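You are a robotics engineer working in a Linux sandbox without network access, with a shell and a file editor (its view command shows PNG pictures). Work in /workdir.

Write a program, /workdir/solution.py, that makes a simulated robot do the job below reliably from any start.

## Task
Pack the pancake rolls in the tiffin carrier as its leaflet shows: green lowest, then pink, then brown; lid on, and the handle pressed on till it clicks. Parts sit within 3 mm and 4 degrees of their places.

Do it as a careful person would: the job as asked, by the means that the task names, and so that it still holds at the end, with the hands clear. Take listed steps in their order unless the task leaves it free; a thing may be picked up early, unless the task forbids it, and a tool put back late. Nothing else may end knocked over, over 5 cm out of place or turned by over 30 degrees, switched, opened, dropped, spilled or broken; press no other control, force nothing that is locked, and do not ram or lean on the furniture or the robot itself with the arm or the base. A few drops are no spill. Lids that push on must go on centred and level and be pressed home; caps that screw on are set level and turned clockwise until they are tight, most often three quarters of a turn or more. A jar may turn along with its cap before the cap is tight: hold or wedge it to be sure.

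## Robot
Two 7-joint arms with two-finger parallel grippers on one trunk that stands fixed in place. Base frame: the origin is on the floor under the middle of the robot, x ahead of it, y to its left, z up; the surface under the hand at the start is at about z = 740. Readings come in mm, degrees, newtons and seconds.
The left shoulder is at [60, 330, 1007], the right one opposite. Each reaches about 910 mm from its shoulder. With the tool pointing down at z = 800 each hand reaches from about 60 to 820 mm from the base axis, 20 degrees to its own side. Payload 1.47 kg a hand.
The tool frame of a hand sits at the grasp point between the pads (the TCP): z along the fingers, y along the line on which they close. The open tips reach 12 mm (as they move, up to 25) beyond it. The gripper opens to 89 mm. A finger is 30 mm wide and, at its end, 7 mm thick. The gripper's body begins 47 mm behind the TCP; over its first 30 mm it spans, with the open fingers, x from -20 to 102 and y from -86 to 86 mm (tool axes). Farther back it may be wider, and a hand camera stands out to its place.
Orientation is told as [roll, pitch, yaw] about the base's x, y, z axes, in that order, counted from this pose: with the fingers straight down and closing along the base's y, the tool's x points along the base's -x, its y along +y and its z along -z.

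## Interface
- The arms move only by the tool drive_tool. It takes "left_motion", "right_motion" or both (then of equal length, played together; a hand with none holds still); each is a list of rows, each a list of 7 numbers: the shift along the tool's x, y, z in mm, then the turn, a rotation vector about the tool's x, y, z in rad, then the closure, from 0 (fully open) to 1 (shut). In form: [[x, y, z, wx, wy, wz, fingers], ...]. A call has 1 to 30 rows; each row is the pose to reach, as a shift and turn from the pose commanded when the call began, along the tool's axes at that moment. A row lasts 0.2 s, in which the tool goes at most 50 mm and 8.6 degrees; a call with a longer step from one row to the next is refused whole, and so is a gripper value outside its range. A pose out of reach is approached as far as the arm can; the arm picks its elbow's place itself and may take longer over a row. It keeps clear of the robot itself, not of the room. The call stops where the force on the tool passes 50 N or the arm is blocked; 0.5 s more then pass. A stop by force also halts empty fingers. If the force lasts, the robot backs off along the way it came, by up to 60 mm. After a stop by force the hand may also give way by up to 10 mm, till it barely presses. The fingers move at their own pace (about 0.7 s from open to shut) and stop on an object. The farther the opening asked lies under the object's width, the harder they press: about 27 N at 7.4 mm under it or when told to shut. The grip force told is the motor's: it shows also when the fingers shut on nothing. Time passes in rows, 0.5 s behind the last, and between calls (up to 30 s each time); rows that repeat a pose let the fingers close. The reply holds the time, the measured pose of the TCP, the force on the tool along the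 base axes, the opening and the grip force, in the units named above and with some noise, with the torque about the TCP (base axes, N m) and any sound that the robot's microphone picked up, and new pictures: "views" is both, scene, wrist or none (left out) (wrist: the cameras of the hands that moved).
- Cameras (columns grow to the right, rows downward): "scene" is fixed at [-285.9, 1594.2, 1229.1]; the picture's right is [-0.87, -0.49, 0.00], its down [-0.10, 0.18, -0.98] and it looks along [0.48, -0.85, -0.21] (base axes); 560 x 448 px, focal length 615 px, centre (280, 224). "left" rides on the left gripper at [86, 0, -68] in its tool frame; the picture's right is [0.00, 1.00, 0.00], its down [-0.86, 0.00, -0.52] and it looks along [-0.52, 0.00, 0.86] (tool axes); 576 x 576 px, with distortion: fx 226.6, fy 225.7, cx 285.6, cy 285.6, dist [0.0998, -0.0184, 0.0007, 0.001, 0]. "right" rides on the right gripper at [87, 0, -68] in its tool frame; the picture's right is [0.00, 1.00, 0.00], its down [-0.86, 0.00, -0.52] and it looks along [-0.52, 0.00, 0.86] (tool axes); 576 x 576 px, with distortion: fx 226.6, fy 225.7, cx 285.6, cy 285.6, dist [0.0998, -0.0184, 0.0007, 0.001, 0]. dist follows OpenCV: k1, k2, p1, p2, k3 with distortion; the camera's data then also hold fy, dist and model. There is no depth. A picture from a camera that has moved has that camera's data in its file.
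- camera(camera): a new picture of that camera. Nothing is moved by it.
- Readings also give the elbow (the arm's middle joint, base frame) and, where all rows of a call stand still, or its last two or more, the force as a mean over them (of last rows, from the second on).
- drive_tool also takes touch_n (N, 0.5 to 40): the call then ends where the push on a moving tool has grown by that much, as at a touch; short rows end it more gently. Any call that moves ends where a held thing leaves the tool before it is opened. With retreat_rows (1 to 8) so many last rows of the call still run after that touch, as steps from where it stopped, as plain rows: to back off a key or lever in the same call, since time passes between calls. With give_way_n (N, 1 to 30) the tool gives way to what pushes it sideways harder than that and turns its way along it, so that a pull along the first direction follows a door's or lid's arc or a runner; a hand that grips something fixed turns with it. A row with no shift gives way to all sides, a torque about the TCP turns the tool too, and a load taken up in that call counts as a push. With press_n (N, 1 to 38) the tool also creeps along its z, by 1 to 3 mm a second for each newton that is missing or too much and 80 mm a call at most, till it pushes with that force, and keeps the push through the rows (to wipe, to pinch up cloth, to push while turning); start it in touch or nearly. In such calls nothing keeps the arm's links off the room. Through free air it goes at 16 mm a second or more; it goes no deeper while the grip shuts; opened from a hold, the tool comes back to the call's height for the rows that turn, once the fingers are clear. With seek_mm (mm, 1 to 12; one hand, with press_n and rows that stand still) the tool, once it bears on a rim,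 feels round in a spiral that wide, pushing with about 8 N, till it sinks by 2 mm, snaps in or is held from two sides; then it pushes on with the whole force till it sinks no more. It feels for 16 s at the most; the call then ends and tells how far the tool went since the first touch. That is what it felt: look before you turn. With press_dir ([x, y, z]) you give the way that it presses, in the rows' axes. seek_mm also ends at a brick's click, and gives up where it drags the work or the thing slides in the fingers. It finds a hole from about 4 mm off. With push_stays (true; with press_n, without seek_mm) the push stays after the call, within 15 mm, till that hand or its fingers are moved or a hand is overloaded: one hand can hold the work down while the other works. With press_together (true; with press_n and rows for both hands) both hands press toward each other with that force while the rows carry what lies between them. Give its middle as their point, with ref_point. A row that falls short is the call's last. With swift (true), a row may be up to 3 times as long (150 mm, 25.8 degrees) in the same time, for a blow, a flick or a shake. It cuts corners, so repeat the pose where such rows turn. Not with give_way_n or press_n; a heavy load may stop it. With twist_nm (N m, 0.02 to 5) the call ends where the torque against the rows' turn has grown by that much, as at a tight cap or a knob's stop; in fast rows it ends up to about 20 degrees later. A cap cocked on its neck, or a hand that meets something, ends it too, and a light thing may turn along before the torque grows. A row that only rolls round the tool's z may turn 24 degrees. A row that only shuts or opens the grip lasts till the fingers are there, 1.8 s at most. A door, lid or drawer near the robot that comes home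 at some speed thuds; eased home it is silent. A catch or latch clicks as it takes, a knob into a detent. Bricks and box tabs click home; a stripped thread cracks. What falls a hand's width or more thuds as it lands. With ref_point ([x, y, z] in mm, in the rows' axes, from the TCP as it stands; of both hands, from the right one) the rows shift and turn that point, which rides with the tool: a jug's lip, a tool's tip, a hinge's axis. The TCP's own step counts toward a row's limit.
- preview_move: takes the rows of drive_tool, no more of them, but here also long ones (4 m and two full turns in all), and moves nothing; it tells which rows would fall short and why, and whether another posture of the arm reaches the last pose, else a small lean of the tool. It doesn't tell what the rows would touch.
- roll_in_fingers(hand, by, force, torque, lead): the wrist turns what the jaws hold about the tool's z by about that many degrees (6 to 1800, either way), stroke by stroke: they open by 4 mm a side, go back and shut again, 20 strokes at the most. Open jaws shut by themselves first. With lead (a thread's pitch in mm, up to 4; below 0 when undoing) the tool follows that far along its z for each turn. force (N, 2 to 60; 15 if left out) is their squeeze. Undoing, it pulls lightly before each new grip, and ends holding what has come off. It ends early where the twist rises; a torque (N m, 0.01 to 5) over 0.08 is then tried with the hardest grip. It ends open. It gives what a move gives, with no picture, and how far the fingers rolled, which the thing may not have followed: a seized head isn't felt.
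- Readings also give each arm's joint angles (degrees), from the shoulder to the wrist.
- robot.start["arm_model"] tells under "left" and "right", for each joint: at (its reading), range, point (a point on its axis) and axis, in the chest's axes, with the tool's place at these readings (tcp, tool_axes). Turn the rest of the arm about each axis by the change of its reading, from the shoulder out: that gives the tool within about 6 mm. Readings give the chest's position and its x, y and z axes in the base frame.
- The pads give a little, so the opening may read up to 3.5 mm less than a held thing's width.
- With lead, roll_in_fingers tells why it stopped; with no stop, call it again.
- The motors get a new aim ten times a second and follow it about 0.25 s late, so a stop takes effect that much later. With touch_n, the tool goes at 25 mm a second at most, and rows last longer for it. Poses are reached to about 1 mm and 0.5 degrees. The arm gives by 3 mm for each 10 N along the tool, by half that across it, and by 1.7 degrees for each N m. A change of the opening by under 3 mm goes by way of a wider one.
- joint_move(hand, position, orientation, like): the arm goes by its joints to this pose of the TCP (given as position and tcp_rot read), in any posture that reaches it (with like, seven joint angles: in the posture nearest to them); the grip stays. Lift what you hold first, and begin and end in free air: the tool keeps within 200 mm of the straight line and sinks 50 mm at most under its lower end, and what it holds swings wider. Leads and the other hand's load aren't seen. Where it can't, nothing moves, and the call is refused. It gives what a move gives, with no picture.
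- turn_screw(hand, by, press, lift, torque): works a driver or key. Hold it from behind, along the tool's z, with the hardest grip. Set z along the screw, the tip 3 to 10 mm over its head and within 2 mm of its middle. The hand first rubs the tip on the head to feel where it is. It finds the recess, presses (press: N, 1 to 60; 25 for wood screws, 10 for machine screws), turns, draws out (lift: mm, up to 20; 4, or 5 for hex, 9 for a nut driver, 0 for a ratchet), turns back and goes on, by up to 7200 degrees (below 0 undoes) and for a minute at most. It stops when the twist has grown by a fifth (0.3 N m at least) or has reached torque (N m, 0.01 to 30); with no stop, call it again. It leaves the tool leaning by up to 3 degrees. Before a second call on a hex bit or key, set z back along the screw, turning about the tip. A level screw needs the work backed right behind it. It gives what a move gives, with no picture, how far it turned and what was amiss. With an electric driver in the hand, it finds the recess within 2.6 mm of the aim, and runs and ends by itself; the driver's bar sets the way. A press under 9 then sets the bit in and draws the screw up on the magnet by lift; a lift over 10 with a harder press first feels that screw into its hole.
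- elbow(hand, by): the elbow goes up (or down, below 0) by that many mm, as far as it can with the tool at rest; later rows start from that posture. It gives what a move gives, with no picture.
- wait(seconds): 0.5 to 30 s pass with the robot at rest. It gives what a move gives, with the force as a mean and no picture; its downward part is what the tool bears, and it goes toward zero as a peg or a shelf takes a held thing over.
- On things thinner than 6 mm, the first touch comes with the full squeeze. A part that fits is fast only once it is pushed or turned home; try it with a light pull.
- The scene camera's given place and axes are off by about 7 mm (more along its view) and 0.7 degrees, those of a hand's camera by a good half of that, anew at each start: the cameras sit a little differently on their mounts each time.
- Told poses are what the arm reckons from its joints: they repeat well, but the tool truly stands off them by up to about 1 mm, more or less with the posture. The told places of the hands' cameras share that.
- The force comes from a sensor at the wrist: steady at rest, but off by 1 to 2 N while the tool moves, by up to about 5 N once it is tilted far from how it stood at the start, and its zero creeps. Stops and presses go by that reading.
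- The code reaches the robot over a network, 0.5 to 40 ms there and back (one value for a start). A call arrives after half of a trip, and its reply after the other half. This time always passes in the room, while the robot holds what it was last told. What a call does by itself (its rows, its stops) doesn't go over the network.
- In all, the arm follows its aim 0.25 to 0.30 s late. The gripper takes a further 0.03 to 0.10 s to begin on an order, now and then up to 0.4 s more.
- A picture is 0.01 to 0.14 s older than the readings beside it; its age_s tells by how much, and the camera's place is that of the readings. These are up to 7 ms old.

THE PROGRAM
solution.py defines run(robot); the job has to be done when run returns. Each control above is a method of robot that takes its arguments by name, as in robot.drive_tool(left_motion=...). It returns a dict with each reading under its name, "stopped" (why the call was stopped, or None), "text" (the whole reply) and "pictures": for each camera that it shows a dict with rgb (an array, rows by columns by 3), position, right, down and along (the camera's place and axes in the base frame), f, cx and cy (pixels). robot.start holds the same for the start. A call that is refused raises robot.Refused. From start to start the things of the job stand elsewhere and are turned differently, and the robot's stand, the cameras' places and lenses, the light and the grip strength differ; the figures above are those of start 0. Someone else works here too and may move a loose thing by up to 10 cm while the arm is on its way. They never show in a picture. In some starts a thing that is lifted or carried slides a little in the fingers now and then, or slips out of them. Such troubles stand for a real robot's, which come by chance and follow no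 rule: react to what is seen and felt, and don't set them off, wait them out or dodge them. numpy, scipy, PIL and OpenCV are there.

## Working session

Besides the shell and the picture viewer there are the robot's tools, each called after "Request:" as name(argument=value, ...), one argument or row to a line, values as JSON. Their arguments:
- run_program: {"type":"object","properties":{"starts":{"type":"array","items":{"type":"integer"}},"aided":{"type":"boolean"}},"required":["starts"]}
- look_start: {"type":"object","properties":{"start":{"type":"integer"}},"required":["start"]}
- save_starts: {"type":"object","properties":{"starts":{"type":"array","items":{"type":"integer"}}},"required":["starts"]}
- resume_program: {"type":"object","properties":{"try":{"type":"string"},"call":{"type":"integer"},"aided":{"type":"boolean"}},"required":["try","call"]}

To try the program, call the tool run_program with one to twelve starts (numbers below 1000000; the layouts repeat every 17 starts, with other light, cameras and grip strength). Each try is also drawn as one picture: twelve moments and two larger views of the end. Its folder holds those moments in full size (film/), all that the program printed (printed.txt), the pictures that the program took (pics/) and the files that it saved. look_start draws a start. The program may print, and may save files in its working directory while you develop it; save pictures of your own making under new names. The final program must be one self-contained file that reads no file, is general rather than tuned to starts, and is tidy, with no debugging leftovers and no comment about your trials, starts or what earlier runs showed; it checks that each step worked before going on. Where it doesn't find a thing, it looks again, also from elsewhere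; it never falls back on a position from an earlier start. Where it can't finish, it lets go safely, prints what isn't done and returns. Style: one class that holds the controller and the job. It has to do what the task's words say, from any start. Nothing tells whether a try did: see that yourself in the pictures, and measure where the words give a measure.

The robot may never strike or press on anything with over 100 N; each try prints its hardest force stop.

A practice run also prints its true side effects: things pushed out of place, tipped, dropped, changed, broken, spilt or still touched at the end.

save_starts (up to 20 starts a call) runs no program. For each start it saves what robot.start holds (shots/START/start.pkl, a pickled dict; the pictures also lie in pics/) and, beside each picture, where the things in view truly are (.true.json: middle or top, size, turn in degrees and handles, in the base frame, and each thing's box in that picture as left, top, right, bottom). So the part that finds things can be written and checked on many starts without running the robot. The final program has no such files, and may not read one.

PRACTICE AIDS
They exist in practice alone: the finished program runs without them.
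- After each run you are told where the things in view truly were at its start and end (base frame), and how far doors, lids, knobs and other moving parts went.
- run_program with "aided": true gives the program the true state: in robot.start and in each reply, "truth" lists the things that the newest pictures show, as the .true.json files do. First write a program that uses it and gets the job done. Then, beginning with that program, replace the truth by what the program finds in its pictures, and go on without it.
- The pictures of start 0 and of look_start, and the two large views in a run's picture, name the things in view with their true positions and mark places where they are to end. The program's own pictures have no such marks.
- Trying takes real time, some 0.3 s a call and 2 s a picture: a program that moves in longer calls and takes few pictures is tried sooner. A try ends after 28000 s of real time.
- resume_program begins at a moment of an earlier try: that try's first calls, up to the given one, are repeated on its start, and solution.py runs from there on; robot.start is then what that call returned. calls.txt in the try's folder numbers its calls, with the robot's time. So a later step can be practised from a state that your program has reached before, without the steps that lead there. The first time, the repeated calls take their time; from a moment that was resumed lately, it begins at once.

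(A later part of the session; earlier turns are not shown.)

```bash
cd /workdir && ls && wc -l src/*.py && cat src/10_head.py src/20_parts.py
```

```text
ba.py
base.py
calib.py
collect.py
dev.py
ed.py
exp.py
extra.py
geo.py
gm.py
he0_left.npy
he0_right.npy
kin.py
kin2.py
lab.py
lf.sh
lg.sh
meas.py
mont.py
pics
plansim.py
runs
shots
show.py
solution.py
src
start0
survey.py
t1.py
t2.py
t3.py
t4.py
t5.py
t6.py
  202 src/10_head.py
  145 src/20_parts.py
  218 src/30_core.py
   76 src/40_look.py
  191 src/50_find.py
  144 src/60_watch.py
  213 src/70_handle.py
  119 src/80_job.py
 1308 total
"""Packs pancake rolls into a tiffin carrier with two arms and their hand cameras.

The leaflet's order is kept: tin, three green rolls, tin, three pink, tin, three brown, lid, handle.
Lengths are in mm, angles in degrees, and poses are 4 x 4 matrices in the base frame.
"""
import itertools
from functools import lru_cache, partial
from types import SimpleNamespace

import cv2
import numpy as np
from numpy.linalg import inv, norm
from scipy.optimize import least_squares
from scipy.spatial.transform import Rotation

# The robot.
SIDE = {"left": 1, "right": -1}
SHOULDER = {hand: np.array([60.0, 330.0 * side, 1007.0]) for hand, side in SIDE.items()}
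FINGERS_DOWN = np.diag([-1.0, 1.0, -1.0])
FULL_OPENING = 89.0
CAMERA_IN_TOOL = np.array([86.0, 0.0, -68.0])
UPPER_ARM, FOREARM, WRIST_OFFSET, HAND_LENGTH = 298.0, 351.0, 76.0, 247.0
ELBOW_SWING = 33.0
HOVER = 60.0
UP = np.array([0.0, 0.0, 1.0])

# The room, counted from the table's far right corner.
TABLE_Z = 740.0
WALL_GAP = 28.0
SHELF_DEPTH, SHELF_HEIGHT = 180.0, 485.0

# The parts. A part's x axis is its long one. Its origin is under its middle, but a roll's is in its middle.
TRAY_FLOOR = 4.0
BASE_HEIGHT = 5.0
POST_RADIUS = 80.8
POST_HEIGHT = 180.0
TIN_HEIGHT = 45.0
TIN_FLOOR = 4.0
LUG_HEIGHT = 41.0
BEDS, BED_PITCH = (-1, 1, 0), 42.0
ROLL_MIDDLE = 12.0
LID_PLUG = 7.0
GRIP_HEIGHT = 58.5
SOCKET_DEPTH = 18.0
LEAFLET_LEAN = 24.0
OVER_POSTS = TABLE_Z + POST_HEIGHT + 12
LAYERS = ("green", "pink", "brown")

# How far a believed pose may be off, along and about a part's own axes.
RESTING = (8, 8, 1, 0.3, 0.3, 8)
LOOSE = (4, 4, 3, 3, 3, 4)
FALLEN = (8, 8, 10, 0.5, 12, 8)
PINCHED = (6, 0.5, 3, 0.3, 6, 0.2)

# The places of the table that are searched.
MAP_STEP = 2.5
MAP = np.stack(np.meshgrid(np.arange(180, 1150, MAP_STEP), np.arange(-750, 700, MAP_STEP), 0.0, indexing="ij"), -1)[:, :, 0]


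def pose_of(position=(0, 0, 0), rotation=None, yaw=0.0):
    pose = np.eye(4)
    pose[:3, :3] = Rotation.from_euler("z", yaw, degrees=True).as_matrix() if rotation is None else rotation
    pose[:3, 3] = position
    return pose


def nudge(vector):
    """The pose made of a shift and a rotation vector."""
    return pose_of(vector[:3], Rotation.from_rotvec(vector[3:], degrees=True).as_matrix())


def shifted(pose, offset):
    return pose_of(pose[:3, 3] + offset, pose[:3, :3])


def backed_off(tool, distance):
    return shifted(tool, -distance * tool[:3, 2])


def upright(pose):
    return pose_of(pose[:3, 3], yaw=yaw_of(pose))


def among(thing, things):
    return any(thing is other for other in things)


def apply(pose, points):
    return np.asarray(points, float) @ pose[:3, :3].T + pose[:3, 3]


def unit(vectors):
    return vectors / np.maximum(norm(vectors, axis=-1, keepdims=True), 1e-9)


def wrap(angle, period=360.0):
    return (angle + period / 2) % period - period / 2


def bearing(vector):
    return np.degrees(np.arctan2(vector[1], vector[0]))


def yaw_of(pose):
    return bearing(pose[:, 0])


def tilt_of(pose):
    return np.degrees(np.arccos(np.clip(pose[2, 2], -1, 1)))


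def gap(first, second):
    """Distance and angle between two poses."""
    turn = Rotation.from_matrix(first[:3, :3].T @ second[:3, :3])
    return norm(first[:3, 3] - second[:3, 3]), np.degrees(turn.magnitude())


def attitude(azimuth, lean=0.0, tilt=0.0):
    """Tool axes with the camera toward the azimuth, the hand leant to the left of it and tilted away from it."""
    return Rotation.from_euler("ZXY", [azimuth + 180, lean, tilt], degrees=True).as_matrix() @ FINGERS_DOWN


def ring(radius, z, count=72):
    angles = np.linspace(0, 2 * np.pi, count, endpoint=False)
    return np.c_[radius * np.cos(angles), radius * np.sin(angles), np.full(count, z)]


def block(*values):
    """All combinations of the values, one in each row."""
    return np.array(list(itertools.product(*values)), float)


def fingertip(opening):
    """How far the fingertips reach beyond the TCP."""
    return np.sqrt(55.0 ** 2 - (opening / 2 - 9) ** 2) - 29.8


@lru_cache(maxsize=None)
def hand_shape(opening):
    """Points on each convex piece of a hand, in the tool frame. A piece joins two sections (x, x, y, y, z)."""
    y, tip = opening / 2, fingertip(opening)
    finger = [((-13, 13, y, y + 6.5, tip), (-15.5, 15.5, y, y + 7, tip - 3), 5),
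              ((-15.5, 15.5, y, y + 7, tip - 3), (-15.5, 15.5, y, y + 7, tip - 40), 7),
              ((-9, 9, y + 7, y + 13.5, tip - 11), (-9, 9, y + 7, y + 13.5, tip - 45), 7),
              ((-15, 15, y + 3, y + 17.5, tip - 42), (-15, 15, 13, 28, -70), 9),
              ((-6, 6, y + 10, y + 18, tip - 49), (-6, 6, y + 20, y + 51, tip - 69), 9),
              ((-6, 6, y + 20, y + 51, tip - 69), (-6, 6, 40, 55, -80), 13)]
    body = [((-24, 28, -52, 52, -52), (-37, 37, -48, 48, -150), 14),
            ((-58, -35, -17, 17, -82), (-58, -35, -17, 17, -120), 14),
            ((72, 104, -14, 14, -66), (72, 108, -14, 14, -100), 14),
            ((70, 82, -6, 6, -88), (35, 45, -6, 6, -127), 14),
            ((-40, 40, -50, 50, -150), (-48, 48, -48, 48, -295), 18)]

    def surface(first, last, step):
        first, last = np.array(first, float), np.array(last, float)
        extent = np.maximum(first[[1, 3]] - first[[0, 2]], last[[1, 3]] - last[[0, 2]])
        grid = block(*(np.linspace(0, 1, int(size / step) + 2) for size in (*extent, abs(last - first).max())))
        u, v, w = grid[((grid == 0) | (grid == 1)).any(axis=1)].T
        x0, x1, y0, y1, z = (first + np.outer(w, last - first)).T
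        return np.c_[x0 + u * (x1 - x0), y0 + v * (y1 - y0), z]

    fingers = [surface(*piece) * [1, side, 1] for piece in finger for side in (1, -1)]
    return SimpleNamespace(fingers=fingers, points=np.vstack(fingers + [surface(*piece) for piece in body]))


def project(view, points):
    """Pixels of base-frame points. Those outside the lens's field land off the picture."""
    local = (np.asarray(points, float) - view.camera[:3, 3]) @ view.camera[:3, :3]
    flat = local[..., :2] / np.maximum(local[..., 2:], 1e-6)
    flat = flat / np.maximum(norm(flat, axis=-1, keepdims=True) / 2.0, 1.0)
    x, y = flat[..., 0], flat[..., 1]
    k1, k2, p1, p2, k3 = view.distortion
    r2 = x * x + y * y
    radial = 1 + r2 * (k1 + r2 * (k2 + r2 * k3))
    bent = np.stack([x * radial + 2 * p1 * x * y + p2 * (r2 + 2 * x * x),
                     y * radial + 2 * p2 * x * y + p1 * (r2 + 2 * y * y)], axis=-1)
    return bent * view.lens[[0, 1], [0, 1]] + view.lens[:2, 2]


def sight_lines(view, pixels):
    """Directions of pixels in the camera's own axes."""
    pixels = np.asarray(pixels, float).reshape(-1, 1, 2)
    flat = cv2.undistortPointsIter(pixels, view.lens, view.distortion, None, None, (3, 30, 1e-4)).reshape(-1, 2)
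    return unit(np.c_[flat, np.ones(len(flat))])


def on_level(view, pixels, z):
    """The points at height z that the pixels show."""
    lines, eye = sight_lines(view, pixels) @ view.camera[:3, :3].T, view.camera[:3, 3]
    return eye + lines * (z - eye[2]) / np.minimum(lines[:, 2:], -0.02)


def sample(image, pixels):
    """Image values at pixels, and zero outside of it."""
    grid = np.asarray(pixels, np.float32).reshape(len(pixels), -1, 2)
    return cv2.remap(image, grid, None, cv2.INTER_LINEAR).reshape(pixels.shape[:-1] + image.shape[2:])


def blur(image, sigma):
    return cv2.GaussianBlur(image, (0, 0), sigma)




def lathe(*profile):
    return np.vstack([ring(radius, z, 48) for radius, z in profile])


def roll_skin():
    section = ring(1, 0, 32)[:, :2]
    section = np.sign(section) * abs(section) ** 0.86 * [13.0, 12.3]
    profile = ((27.7, 1.0), (33.3, 0.9), (36.0, 0.7), (37.3, 0.4))
    return np.vstack([np.c_[np.full(32, end * x), section * scale] for x, scale in profile for end in (1, -1)])


def both(points, colour="", thickness=0.0):
    """An outline and its twin across the middle of the part."""
    return [(np.multiply(points, [side, side, 1]), colour, thickness) for side in (1, -1)]


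def part(patch, solids, outlines, count=1, stance=(0, 0, 0, 0, 0, 0), openings=None):
    """The model of a kind of part.

    patch: colour, height and size (or diameter) of what shows best from above.
    solids: spans of |x|, |y| and z (or of radius and z) and the rounding of the blocks that it is made of.
    outlines: points, colour and thickness of the convex pieces whose edges show in pictures.
    stance: its pose at rest, from the floor under the patch.
    openings: of the fingers, to go round it, to hold it, as they then read, and to let it go.
    """
    skin = np.vstack([points for points, _, _ in outlines])
    radius = max(norm([xs[1], ys[1] if ys else 0, zs[1]]) for xs, ys, zs, _ in solids)
    corners = np.vstack([block((-xs[1], xs[1]), (-(ys or xs)[1], (ys or xs)[1]), zs) for xs, ys, zs, _ in solids])
    return SimpleNamespace(patch=patch, solids=solids, outlines=outlines, count=count, stance=nudge(np.array(stance)),
                           openings=openings, skin=skin, radius=radius, corners=corners)


def tray(length, width, colour):
    x, y = length / 2, width / 2
    return part(patch=(colour, 8, (length, width)),
                solids=[((-x, x), (-y, y), (-20, TRAY_FLOOR), 0), ((x - 8, x), (-y, y), (0, 12), 2),
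                        ((-x, x), (y - 8, y), (0, 12), 2)],
                outlines=[(block((-x, x), (-y, y), [11]), colour, 0)])


PARTS = {
    "red tray": tray(360, 350, "red"),
    "white tray": tray(320, 310, "grey"),
    "frame": part(
        patch=("grey", BASE_HEIGHT, (140,)),
        solids=[((-70, 70), None, (0, BASE_HEIGHT), 0), ((79, 82.6), (-8, 8), (0, POST_HEIGHT), 0)],
        outlines=[(ring(70.5, BASE_HEIGHT), "grey", 0), *both(block((70, 82.5), (-8, 8), [4]), "grey"),
                  *both(np.vstack([block((79.5, 82.4), (-8, 8), (0, 172)), block((80, 82), (-3, 3), [POST_HEIGHT])]))]),
    "leaflet": part(
        patch=("grey", 5, (420, 40)), stance=(0, -15, 0, -LEAFLET_LEAN, 0, 0),
        solids=[((-210, 210), (-6, 6), (0, 297), 0)],
        outlines=[(block(x, [-6], z), "", 0) for x, z in (((-210, 210), [0]), ([-210], (0, 120)), ([210], (0, 120)))]),
    "tin": part(
        count=3, patch=("leaf", TIN_FLOOR + 3, (126,)), openings=(24, 0, 6, 16),
        solids=[((-68, 68), None, (0, TIN_FLOOR), 0), ((68.4, 71.4), None, (0, TIN_HEIGHT), 1),
                ((70, 87.5), (10.5, 13), (40, 42), 0), ((84.5, 87.5), (-13, 13), (40, 42), 0),
                ((16.5, 25.5), (-51, 51), (1, 12), 4.4)],
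        outlines=[(ring(70.1, 43.8), "dark", 1.2), (ring(70.1, 43.8), "light", -1.2), (ring(65.2, TIN_FLOOR), "leaf", 0),
                  *both(block((70.5, 87), (-13.2, 13.2), [41])), *both(block((70.8, 84.4), (-10.6, 10.6), [41]))]),
    "lid": part(
        patch=("black", 30, (25,)), openings=(45, 0, 25, 40),
        solids=[((-73.5, 73.5), None, (4, 11), 3), ((-12, 12), None, (0, 36), 2)],
        outlines=[(ring(71.8, 11.5), "light", 0), (lathe((12, 21.5), (12, 35), (10.5, 36)), "dark", 0)]),
    "handle": part(
        patch=("brown", GRIP_HEIGHT, (90, 20)), openings=(42, 0, 20.5, 38),
        solids=[((-45, 45), (-10, 10), (48.5, 68.5), 9), ((74.7, 86.3), (-12.3, 12.3), (0, 22), 0),
                ((40, 62), (-3, 3), (54, 61.5), 3), ((65, 73), (-3, 3), (44, 52), 3), ((76, 84), (-3, 3), (20, 42), 3)],
        outlines=[(lathe((8.3, -44.7), (10.3, -42.6), (10.3, 42.6), (8.3, 44.7))[:, ::-1] + GRIP_HEIGHT * UP, "brown", 0),
                  *both([[57.5, 0, GRIP_HEIGHT], [81, 0, 37.4]], thickness=3.1),
                  *both(block((74.8, 86), (-12.2, 12.2), (0, 22)))]),
    **{colour: part(
        count=3, patch=(colour, 14, (75, 28)), stance=(0, 0, ROLL_MIDDLE, 0, 0, 0), openings=(36, 24.3, 24.8, 29.2),
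        solids=[((-37.5, 37.5), (-13.5, 13.5), (-12, 12), 11)],
        outlines=[(roll_skin(), colour, 0)]) for colour in LAYERS},
}

# Spans of log(red / green), log(blue / green) and log(brightness), counted from the table's own.
COLOURS = {
    "table": ((-0.14, 0.09), (-0.16, 0.09), (-1.6, 1)),
    "grey": ((0.11, 0.33), (0.0, 0.3), (-0.9, 2)),
    "black": ((-0.2, 0.35), (0.05, 0.5), (-5, -0.9)),
    "red": ((0.8, 2), (-0.3, 0.2), (-2.5, 1)),
    "leaf": ((-0.9, -0.03), (-0.9, -0.16), (-2.8, -0.2)),
    "green": ((-0.7, 0.1), (-2, -0.4), (-2, 1)),
    "pink": ((0.42, 1.2), (0.18, 0.6), (-1.6, 1)),
    "brown": ((0.33, 0.9), (-0.5, 0.14), (-2.6, 0.5)),
}


def distance_to(thing, points):
    """Signed distances from base-frame points to a part."""
    x, y, z = np.moveaxis((points - thing.pose[:3, 3]) @ thing.pose[:3, :3], -1, 0)
    nearest = np.inf
    for xs, ys, zs, rounding in PARTS[thing.kind].solids:
        spans = ((abs(x), xs), (abs(y), ys), (z, zs)) if ys else ((np.hypot(x, y), xs), (z, zs))
        beyond = np.array([np.maximum(low - value, value - high) + rounding for value, (low, high) in spans])
        nearest = np.minimum(nearest, norm(beyond.clip(0), axis=0) + beyond.max(axis=0).clip(None, 0) - rounding)
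    return nearest


def silhouette(points, eye, spacing):
    """Points along the outline of a convex piece as an eye sees it, with tangents and outward normals."""
    ahead = unit(points.mean(axis=0) - eye)
    right = unit(np.cross(ahead, [0.6, 0.8, 0.01]))
    flat = (points - eye) @ np.c_[right, np.cross(ahead, right)] / ((points - eye) @ ahead).clip(1)[:, None]
    corners = points[cv2.convexHull(flat.astype(np.float32), returnPoints=False)[:, 0]]
    sides = np.roll(corners, -1, axis=0) - corners
    ends = np.cumsum(norm(sides, axis=1))
    along = np.arange(spacing / 2, ends[-1], spacing)
    index = np.searchsorted(ends, along)
    tangents = unit(sides[index])
    outline = corners[index] + sides[index] - tangents * (ends[index] - along)[:, None]
    return outline, tangents, unit(np.cross(tangents, outline - eye))


@lru_cache(maxsize=None)
def grips(kind, cramped=False):
    """The ways to hold a part: the tool's pose in the part's frame, and how awkward that is."""
    def grip(point, azimuth, lean, tilt, depth, penalty=0.0):
        axes = attitude(azimuth, lean, tilt)
        return (pose_of(point + axes[:, 2] * (depth - fingertip(PARTS[kind].openings[2])), axes),
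                ((tilt - 14) / 28) ** 2 + (lean / 22) ** 2 + penalty)

    def roll_grip(azimuth, lean, tilt, shallow=0, off_middle=0):
        """The fingertips stay just off the floor, and what they cover of the roll's axis is centred."""
        depth = min(3.0, (3.5 if shallow else 11.5 - abs(lean) * 0.36) - abs(tilt) * 0.22)
        covered = np.clip(depth / np.tan(np.radians(abs(tilt) + 0.1)), -8, 15.5)
        ahead = (np.sign(tilt) * (15.5 - covered) / 2 + off_middle) * np.cos(np.radians(azimuth))
        return grip([ahead, 0, 0], azimuth, lean, tilt, depth, shallow + abs(off_middle) / 10)

    if kind == "tin":
        return [grip([0, 69.5 * side, TIN_HEIGHT - 24], azimuth, 0, tilt, 0)
                for side, azimuth, tilt in block((1, -1), (0, 180), (-12, -5, 3, 12, 20, 28, 35))]
    if kind == "lid":
        return [grip(27 * UP, azimuth, 0, tilt, 7 - tilt / 8)
                for azimuth, tilt in block(range(0, 360, 20), (5, 15, 25, 35, 45))]
    if kind == "handle":
        return [grip(GRIP_HEIGHT * UP, azimuth, lean, tilt, 12)
                for azimuth, lean, tilt in block((0, 180), range(-40, 41, 10), (-15, -5, 5, 15, 25, 35))]
    if cramped:
        return [roll_grip(*way) for way in block((0, 180), range(-21, 22, 7), range(-24, 49, 12), (0, 1), (-12, 0, 12))]
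    leans, tilts = (-17, -14, -10, -6, 0, 6, 10, 14, 17), (-22, -10, 0, 10, 19, 25, 31, 37)
    return [roll_grip(*way) for way in block((0, 180), leans, tilts)]
```

```bash
cd /workdir && cat src/30_core.py src/40_look.py
```

```text
class TiffinPacker:
    """The controller of both arms and the packing job.

    One hand works at a time while the other is parked. An attempt that goes wrong raises RuntimeError and is made anew.
    """

    def __init__(self, robot):
        self.robot = robot
        self.state = robot.start
        self.hand = "left"
        self.opening = {hand: FULL_OPENING for hand in SIDE}
        self.mount = {hand: np.eye(4) for hand in SIDE}
        self.table_colour = {}
        self.on_table = np.zeros(MAP.shape[:2], bool)
        self.corner = MAP[-1, 0] + TABLE_Z * UP
        self.things = [SimpleNamespace(kind=kind, pose=None) for kind in PARTS for _ in range(PARTS[kind].count)]
        self.frame = self.of_kind("frame")[0]
        self.stack = [self.frame]
        self.packed_rolls = []
        self.load = None
        self.in_hand = np.eye(4)
        self.errand = None
        self.unchecked = None
        self.sounds = []

    def of_kind(self, kind):
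        return [thing for thing in self.things if thing.kind == kind]

    def others(self, *these):
        """The parts whose places are known, but for these."""
        return [thing for thing in self.things if thing.pose is not None and not among(thing, these)]

    # ---------------------------------------------------------------- moving

    @property
    def tool(self):
        """The measured pose of the working hand."""
        turn = Rotation.from_euler("xyz", self.reading("tcp_rot"), degrees=True)
        return pose_of(self.reading("position"), turn.as_matrix() @ FINGERS_DOWN)

    def reading(self, name):
        return self.state[f"{self.hand}_{name}"]

    def drive(self, poses, **options):
        """Plays one row for each pose, and tells why the call stopped, if it did."""
        back, closure = inv(self.tool), 1 - self.opening[self.hand] / FULL_OPENING
        steps = [back @ pose for pose in poses]
        rows = [np.r_[step[:3, 3], Rotation.from_matrix(step[:3, :3]).as_rotvec(), closure].tolist() for step in steps]
        self.state = self.robot.drive_tool(**{f"{self.hand}_motion": rows}, **options)
        self.sounds += [line for line in self.state["text"].splitlines() if line.startswith("heard")]
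        if self.load:
            self.load.pose = self.tool @ self.in_hand
        return self.state["stopped"]

    def coordinates(self, pose):
        """Position and attitude angles, with the azimuth counted so that the wrist never crosses its end stop."""
        azimuth, lean, tilt = Rotation.from_matrix(pose[:3, :3] @ FINGERS_DOWN).as_euler("ZXY", degrees=True)
        ahead = bearing(pose[:3, 3] - SHOULDER[self.hand]) + 15 * SIDE[self.hand]
        return np.r_[pose[:3, 3], ahead + wrap(azimuth - 180 - ahead), lean, tilt]

    def between(self, waypoints, step):
        """Poses along straight legs, a row apart."""
        poses = []
        for start, end in zip(waypoints, waypoints[1:]):
            start, end = self.coordinates(start), self.coordinates(end)
            change = abs(end - start)
            count = int(np.ceil(max(norm(change[:3]) / step, (change[3] + norm(change[4:])) / 7.5)))
            poses += [pose_of(at[:3], attitude(*at[3:])) for at in np.linspace(start, end, count + 1)[1:]]
        return poses

    def move(self, *waypoints, step=35.0, **options):
        """Goes straight through the waypoints, and tells why it stopped short, if it did."""
        poses = self.between([self.tool, *waypoints], step) + [waypoints[-1]]
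        while poses:
            count = self.mind_elbow(poses[:30]) if step > 20 else 30
            stopped = self.drive(poses[:count], **options)
            if stopped:
                return stopped
            poses = poses[count:]
        return None

    def links(self, joints):
        """A point on each joint's axis, the axes and the tool's pose, for joint angles of the working arm."""
        model, points, axes = self.robot.start["arm_model"][self.hand], [], []
        link = pose_of(self.robot.start["chest position"])
        for angle, point, axis in zip(np.subtract(joints, model["at"]), model["point"], model["axis"]):
            points.append(apply(link, point))
            axes.append(link[:3, :3] @ axis)
            turn = Rotation.from_rotvec(np.multiply(axis, angle), degrees=True).as_matrix()
            link = link @ pose_of(point - turn @ point, turn)
        return np.array(points), np.array(axes), link @ pose_of(model["tcp"], np.transpose(model["tool_axes"]))

    def swing(self, joints):
        """How far the elbow is swung inward, and how much higher it would be at its usual swing."""
        shoulder, _, _, elbow, wrist, _, _ = self.links(joints)[0]
        inward = unit(np.cross(wrist - shoulder, UP))
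        upward = unit(np.cross(inward, wrist - shoulder))
        offset = [(elbow - shoulder) @ upward, (elbow - shoulder) @ inward * SIDE[self.hand]]
        return bearing(offset), (norm(offset) * np.cos(np.radians(ELBOW_SWING)) - offset[0]) * upward[2]

    def mind_elbow(self, poses):
        """Keeps the elbow inward, off the side wall. Tells through how many of the poses it will stay there."""
        swing, rise = self.swing(self.reading("joint angles"))
        if abs(swing - ELBOW_SWING) > 10 and abs(rise) > 5:
            self.state = self.robot.elbow(hand=self.hand, by=float(rise))
        joints = np.array(self.reading("joint angles"), float)
        allowed = max(18.0, abs(self.swing(joints)[0] - ELBOW_SWING) + 4)
        for count, pose in enumerate(poses):
            points, axes, tool = self.links(joints)
            miss = np.r_[(pose - tool)[:3, 3], Rotation.from_matrix(pose[:3, :3] @ tool[:3, :3].T).as_rotvec()]
            jacobian = np.c_[np.cross(axes, tool[:3, 3] - points), axes].T
            joints += np.degrees(np.linalg.pinv(jacobian) @ miss)
            if abs(self.swing(joints)[0] - ELBOW_SWING) > allowed:
                return max(count, 1)
        return len(poses)

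    def set_opening(self, opening):
        """Moves the fingers alone."""
        self.opening[self.hand] = opening
        self.drive([self.tool] * 2)

    @staticmethod
    def arm_at(tool, hand):
        """Where the elbow, the wrist and the back of the hand are for a pose of the tool."""
        axis, shoulder, swing = tool[:3, 2], SHOULDER[hand], np.radians(ELBOW_SWING * SIDE[hand])
        back, elbow = tool[:3, 3] - HAND_LENGTH * axis, shoulder + [50, -120 * SIDE[hand], 120]
        for _ in range(2):
            wrist = back - WRIST_OFFSET * unit(back - elbow - axis * ((back - elbow) @ axis))
            span, out = norm(wrist - shoulder), unit(wrist - shoulder)
            bend = np.arccos(np.clip((UPPER_ARM ** 2 + span ** 2 - FOREARM ** 2) / (2 * UPPER_ARM * span), -1, 1))
            aside = unit(np.cos(swing) * (UP - out * out[2]) + np.sin(swing) * np.array([out[1], -out[0], 0]))
            elbow = shoulder + UPPER_ARM * (np.cos(bend) * out + np.sin(bend) * aside)
        return elbow, wrist, back

    def strain(self, tool, hand):
        """How hard a pose is for an arm: zero when easy, and one at the limit."""
        elbow, wrist, back = self.arm_at(tool, hand)
        span = norm(wrist - SHOULDER[hand])
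        twist = np.degrees(np.arccos(np.clip(unit(back - wrist) @ tool[:3, 0], -1, 1)))
        kink = np.degrees(np.arctan2(unit(back - wrist) @ (wrist - elbow), tool[:3, 2] @ (wrist - elbow)))
        return max(0.0, (span - 590) / 50, (330 - span) / 70, (twist - 100) / 50, (40 - kink) / 25)

    def room_for(self, points, *ignored):
        """The least distance from points to the table, the walls, the shelf and the parts, up to 40 mm."""
        x, y, z = (points - self.corner).T
        shelf = np.hypot((-SHELF_DEPTH - x).clip(0), (SHELF_HEIGHT - z).clip(0))
        least = min(40.0, z.min(), WALL_GAP - x.max(), WALL_GAP + y.min(), shelf.min() - 10)
        for thing in self.others(*ignored):
            corners = apply(thing.pose, PARTS[thing.kind].corners)
            near = points[points[:, 2] < corners[:, 2].max() + abs(least)]
            near = near[((near > corners.min(axis=0) - abs(least)) & (near < corners.max(axis=0) + abs(least))).all(axis=1)]
            if len(near):
                least = min(least, distance_to(thing, near).min())
        return least

    def hand_points(self, tools, hand, opening, stride=1):
        """Points on the hand and under the forearm, at each of the poses."""
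        points = []
        for tool in tools:
            elbow, wrist, _ = self.arm_at(tool, hand)
            forearm = np.linspace(wrist, elbow, 8)[:, None] + 55 * np.vstack([np.eye(3), -np.eye(3)])
            points += [apply(tool, hand_shape(round(opening)).points[::stride]), forearm.reshape(-1, 3)]
        return np.vstack(points)

    def free_room(self, tools):
        """The room that the working hand and its load have at these poses; negative if one is out of reach."""
        strain = max(self.strain(tool, self.hand) for tool in tools)
        if strain > 1.2:
            return -100 * strain
        opening = max(self.opening[self.hand], self.reading("grip_width"))
        load = [apply(tool @ self.in_hand, PARTS[self.load.kind].skin[::2]) for tool in tools] if self.load else []
        return self.room_for(np.vstack([self.hand_points(tools, self.hand, opening, 3), *load]), self.load)

    def headroom(self, tool):
        """How far the hand and its load are above the posts at a pose."""
        points = [hand_shape(round(self.opening[self.hand])).points]
        points += [apply(self.in_hand, PARTS[self.load.kind].skin)] if self.load else []
        return apply(tool, np.vstack(points))[:, 2].min() - OVER_POSTS

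    def travel(self, goal):
        """Goes to a pose by an arch over the posts, wherever they may stand by now, and feels its way down."""
        def raised(pose, extra, pull):
            inward = unit((SHOULDER[self.hand] - pose[:3, 3]) * [1, 1, 0])
            return shifted(pose, max(extra - self.headroom(pose), 0) * UP + pull * inward)

        start, best, most = self.tool, None, -np.inf
        wanted = min(15.0, self.free_room([start]) - 2, self.free_room([goal]) - 2)
        for extra, first, second in sorted(block((0, 40), (0, 40, 80), (0, 40, 80)), key=sum):
            arch = [raised(start, extra, first), raised(goal, extra, second)]
            room = self.free_room(self.between([start, *arch, goal], 25) + [goal])
            if room > most + 1:
                best, most = arch, room
            if room >= wanted:
                break
        if most < min(wanted, 1.0):
            raise RuntimeError("the hand has no clear way")
        if self.headroom(goal) > -5:
            stopped = self.move(*best, goal)
        else:
            stopped = self.move(*best) or self.move(goal, step=8, touch_n=3)
        if stopped or gap(self.tool, goal)[0] > 8:
            raise RuntimeError("the hand was stopped on its way")

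    def park(self):
        self.travel(pose_of(SHOULDER[self.hand] + [280, 30 * SIDE[self.hand], 40], attitude(0)))

    def work_with(self, hand):
        if hand != self.hand:
            self.park()
            self.hand = hand

    def unwind(self):
        """Brings the arm by its joints into a posture with the elbow inward and the camera in front."""
        self.state = self.robot.joint_move(hand=self.hand, position=[540, 240 * SIDE[self.hand], TABLE_Z + 340],
                                           orientation=[0, 0, 180], like=[89, 16, -88, 97, 16, 82, 0])
        self.park()
    # ---------------------------------------------------------------- looking

    def look(self):
        """A picture from the working hand, with a mask of the pixels that the hand leaves free."""
        picture = self.robot.camera(camera=self.hand)["pictures"][self.hand]
        axes = np.array([picture["right"], picture["down"], picture["along"]], float).T
        told = pose_of(picture["position"], Rotation.from_matrix(axes).as_matrix())
        lens = np.array([[picture["f"], 0, picture["cx"]], [0, picture.get("fy", picture["f"]), picture["cy"]],
                         [0, 0, 1]])
        view = SimpleNamespace(hand=self.hand, rgb=np.asarray(picture["rgb"], np.float32), told=told, lens=lens,
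                               distortion=np.array(picture.get("dist", np.zeros(5)), float), tool=self.tool,
                               opening=round(self.state[f"{self.hand}_grip_width"]))
        self.place_camera(view)
        return view

    def place_camera(self, view):
        view.camera = view.told @ self.mount[view.hand]
        hidden = np.zeros(view.rgb.shape[:2], np.uint8)
        for piece in hand_shape(view.opening).fingers:
            cv2.fillConvexPoly(hidden, cv2.convexHull(project(view, apply(view.tool, piece)).astype(np.int32)), 1)
        hidden[int(project(view, apply(view.tool, [28, 0, -48]))[1]):] = 1
        view.free = 1 - cv2.dilate(hidden, np.ones((9, 9), np.uint8)).astype(np.float32)

    def calibrate(self):
        """Turns the hand about its camera to learn how that sits on its mount. Gives the pictures taken."""
        side, views = SIDE[self.hand], []
        for x, y, azimuth, lean, tilt in ((540, 220, -100, 0, 22), (580, 220, -30, 0, 3), (560, 200, 0, 0, 28),
                                          (585, 180, 0, 22, 22), (535, 180, 80, 0, 25), (530, 215, 10, -20, 20)):
            axes = attitude(azimuth * side, lean * side, tilt)
            self.move(pose_of([x, y * side, TABLE_Z + 345] - axes @ CAMERA_IN_TOOL, axes))
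            views.append(self.look())
        lines, seen = self.track_corners(views[2], views)

        def misses(mount):
            cameras = np.array([view.told @ nudge(mount) for view in views])
            eyes, along = cameras[:, :3, 3], np.einsum("vij,vpj->vpi", cameras[:, :3, :3], lines)
            across = (np.eye(3) - along[..., None] * along[..., None, :]) * seen[..., None, None]
            points = np.linalg.solve(across.sum(0), np.einsum("vpij,vj->pi", across, eyes)[..., None])[..., 0]
            errors = (unit(points - eyes[:, None]) - along)[seen] * views[0].lens[0, 0]
            return np.r_[errors.ravel(), mount / [40, 40, 40, 4, 4, 4]]

        mount = np.zeros(6)
        for scale in (1.0, 0.2):
            mount = least_squares(misses, mount, loss="cauchy", f_scale=scale).x
        self.mount[self.hand] = nudge(mount)
        for view in views:
            self.place_camera(view)
        return views

    @staticmethod
    def track_corners(first, views):
        """Sight lines of the first view's corners in all views, and where they were really found."""
        def texture(rgb):
            grey = np.log(blur(rgb.mean(axis=2), 0.8) + 15)
            return np.clip(128 + 220 * (grey - blur(grey, 5)), 0, 255).astype(np.uint8)

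        def inner(free):
            return cv2.erode((free > 0.99).astype(np.uint8), np.ones((31, 31), np.uint8), borderValue=0)

        level, shape, template = TABLE_Z + 20, first.free.shape, texture(first.rgb)
        corners = cv2.goodFeaturesToTrack(template, 250, 0.02, 8, mask=inner(first.free), blockSize=7)
        if corners is None:
            raise RuntimeError("a hand camera shows nothing")
        ground = on_level(first, np.indices(shape)[::-1].transpose(1, 2, 0), level).reshape(*shape, 3)
        lines, seen = [], []
        for view in views:
            pixels = project(view, ground)
            warped = texture(sample(view.rgb, pixels))
            there, found, _ = cv2.calcOpticalFlowPyrLK(template, warped, corners, None, winSize=(15, 15), maxLevel=2)
            back, _, _ = cv2.calcOpticalFlowPyrLK(warped, template, there, None, winSize=(15, 15), maxLevel=2)
            seen.append((found[:, 0] > 0) & (norm(back - corners, axis=2)[:, 0] < 0.3)
                        & (sample(inner(sample(view.free, pixels)), there[:, 0]) > 0))
            lines.append(sight_lines(view, project(view, on_level(first, there, level))))
        keep = np.sum(seen, axis=0) >= 4
        return np.array(lines)[:, keep], np.array(seen)[:, keep]
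```

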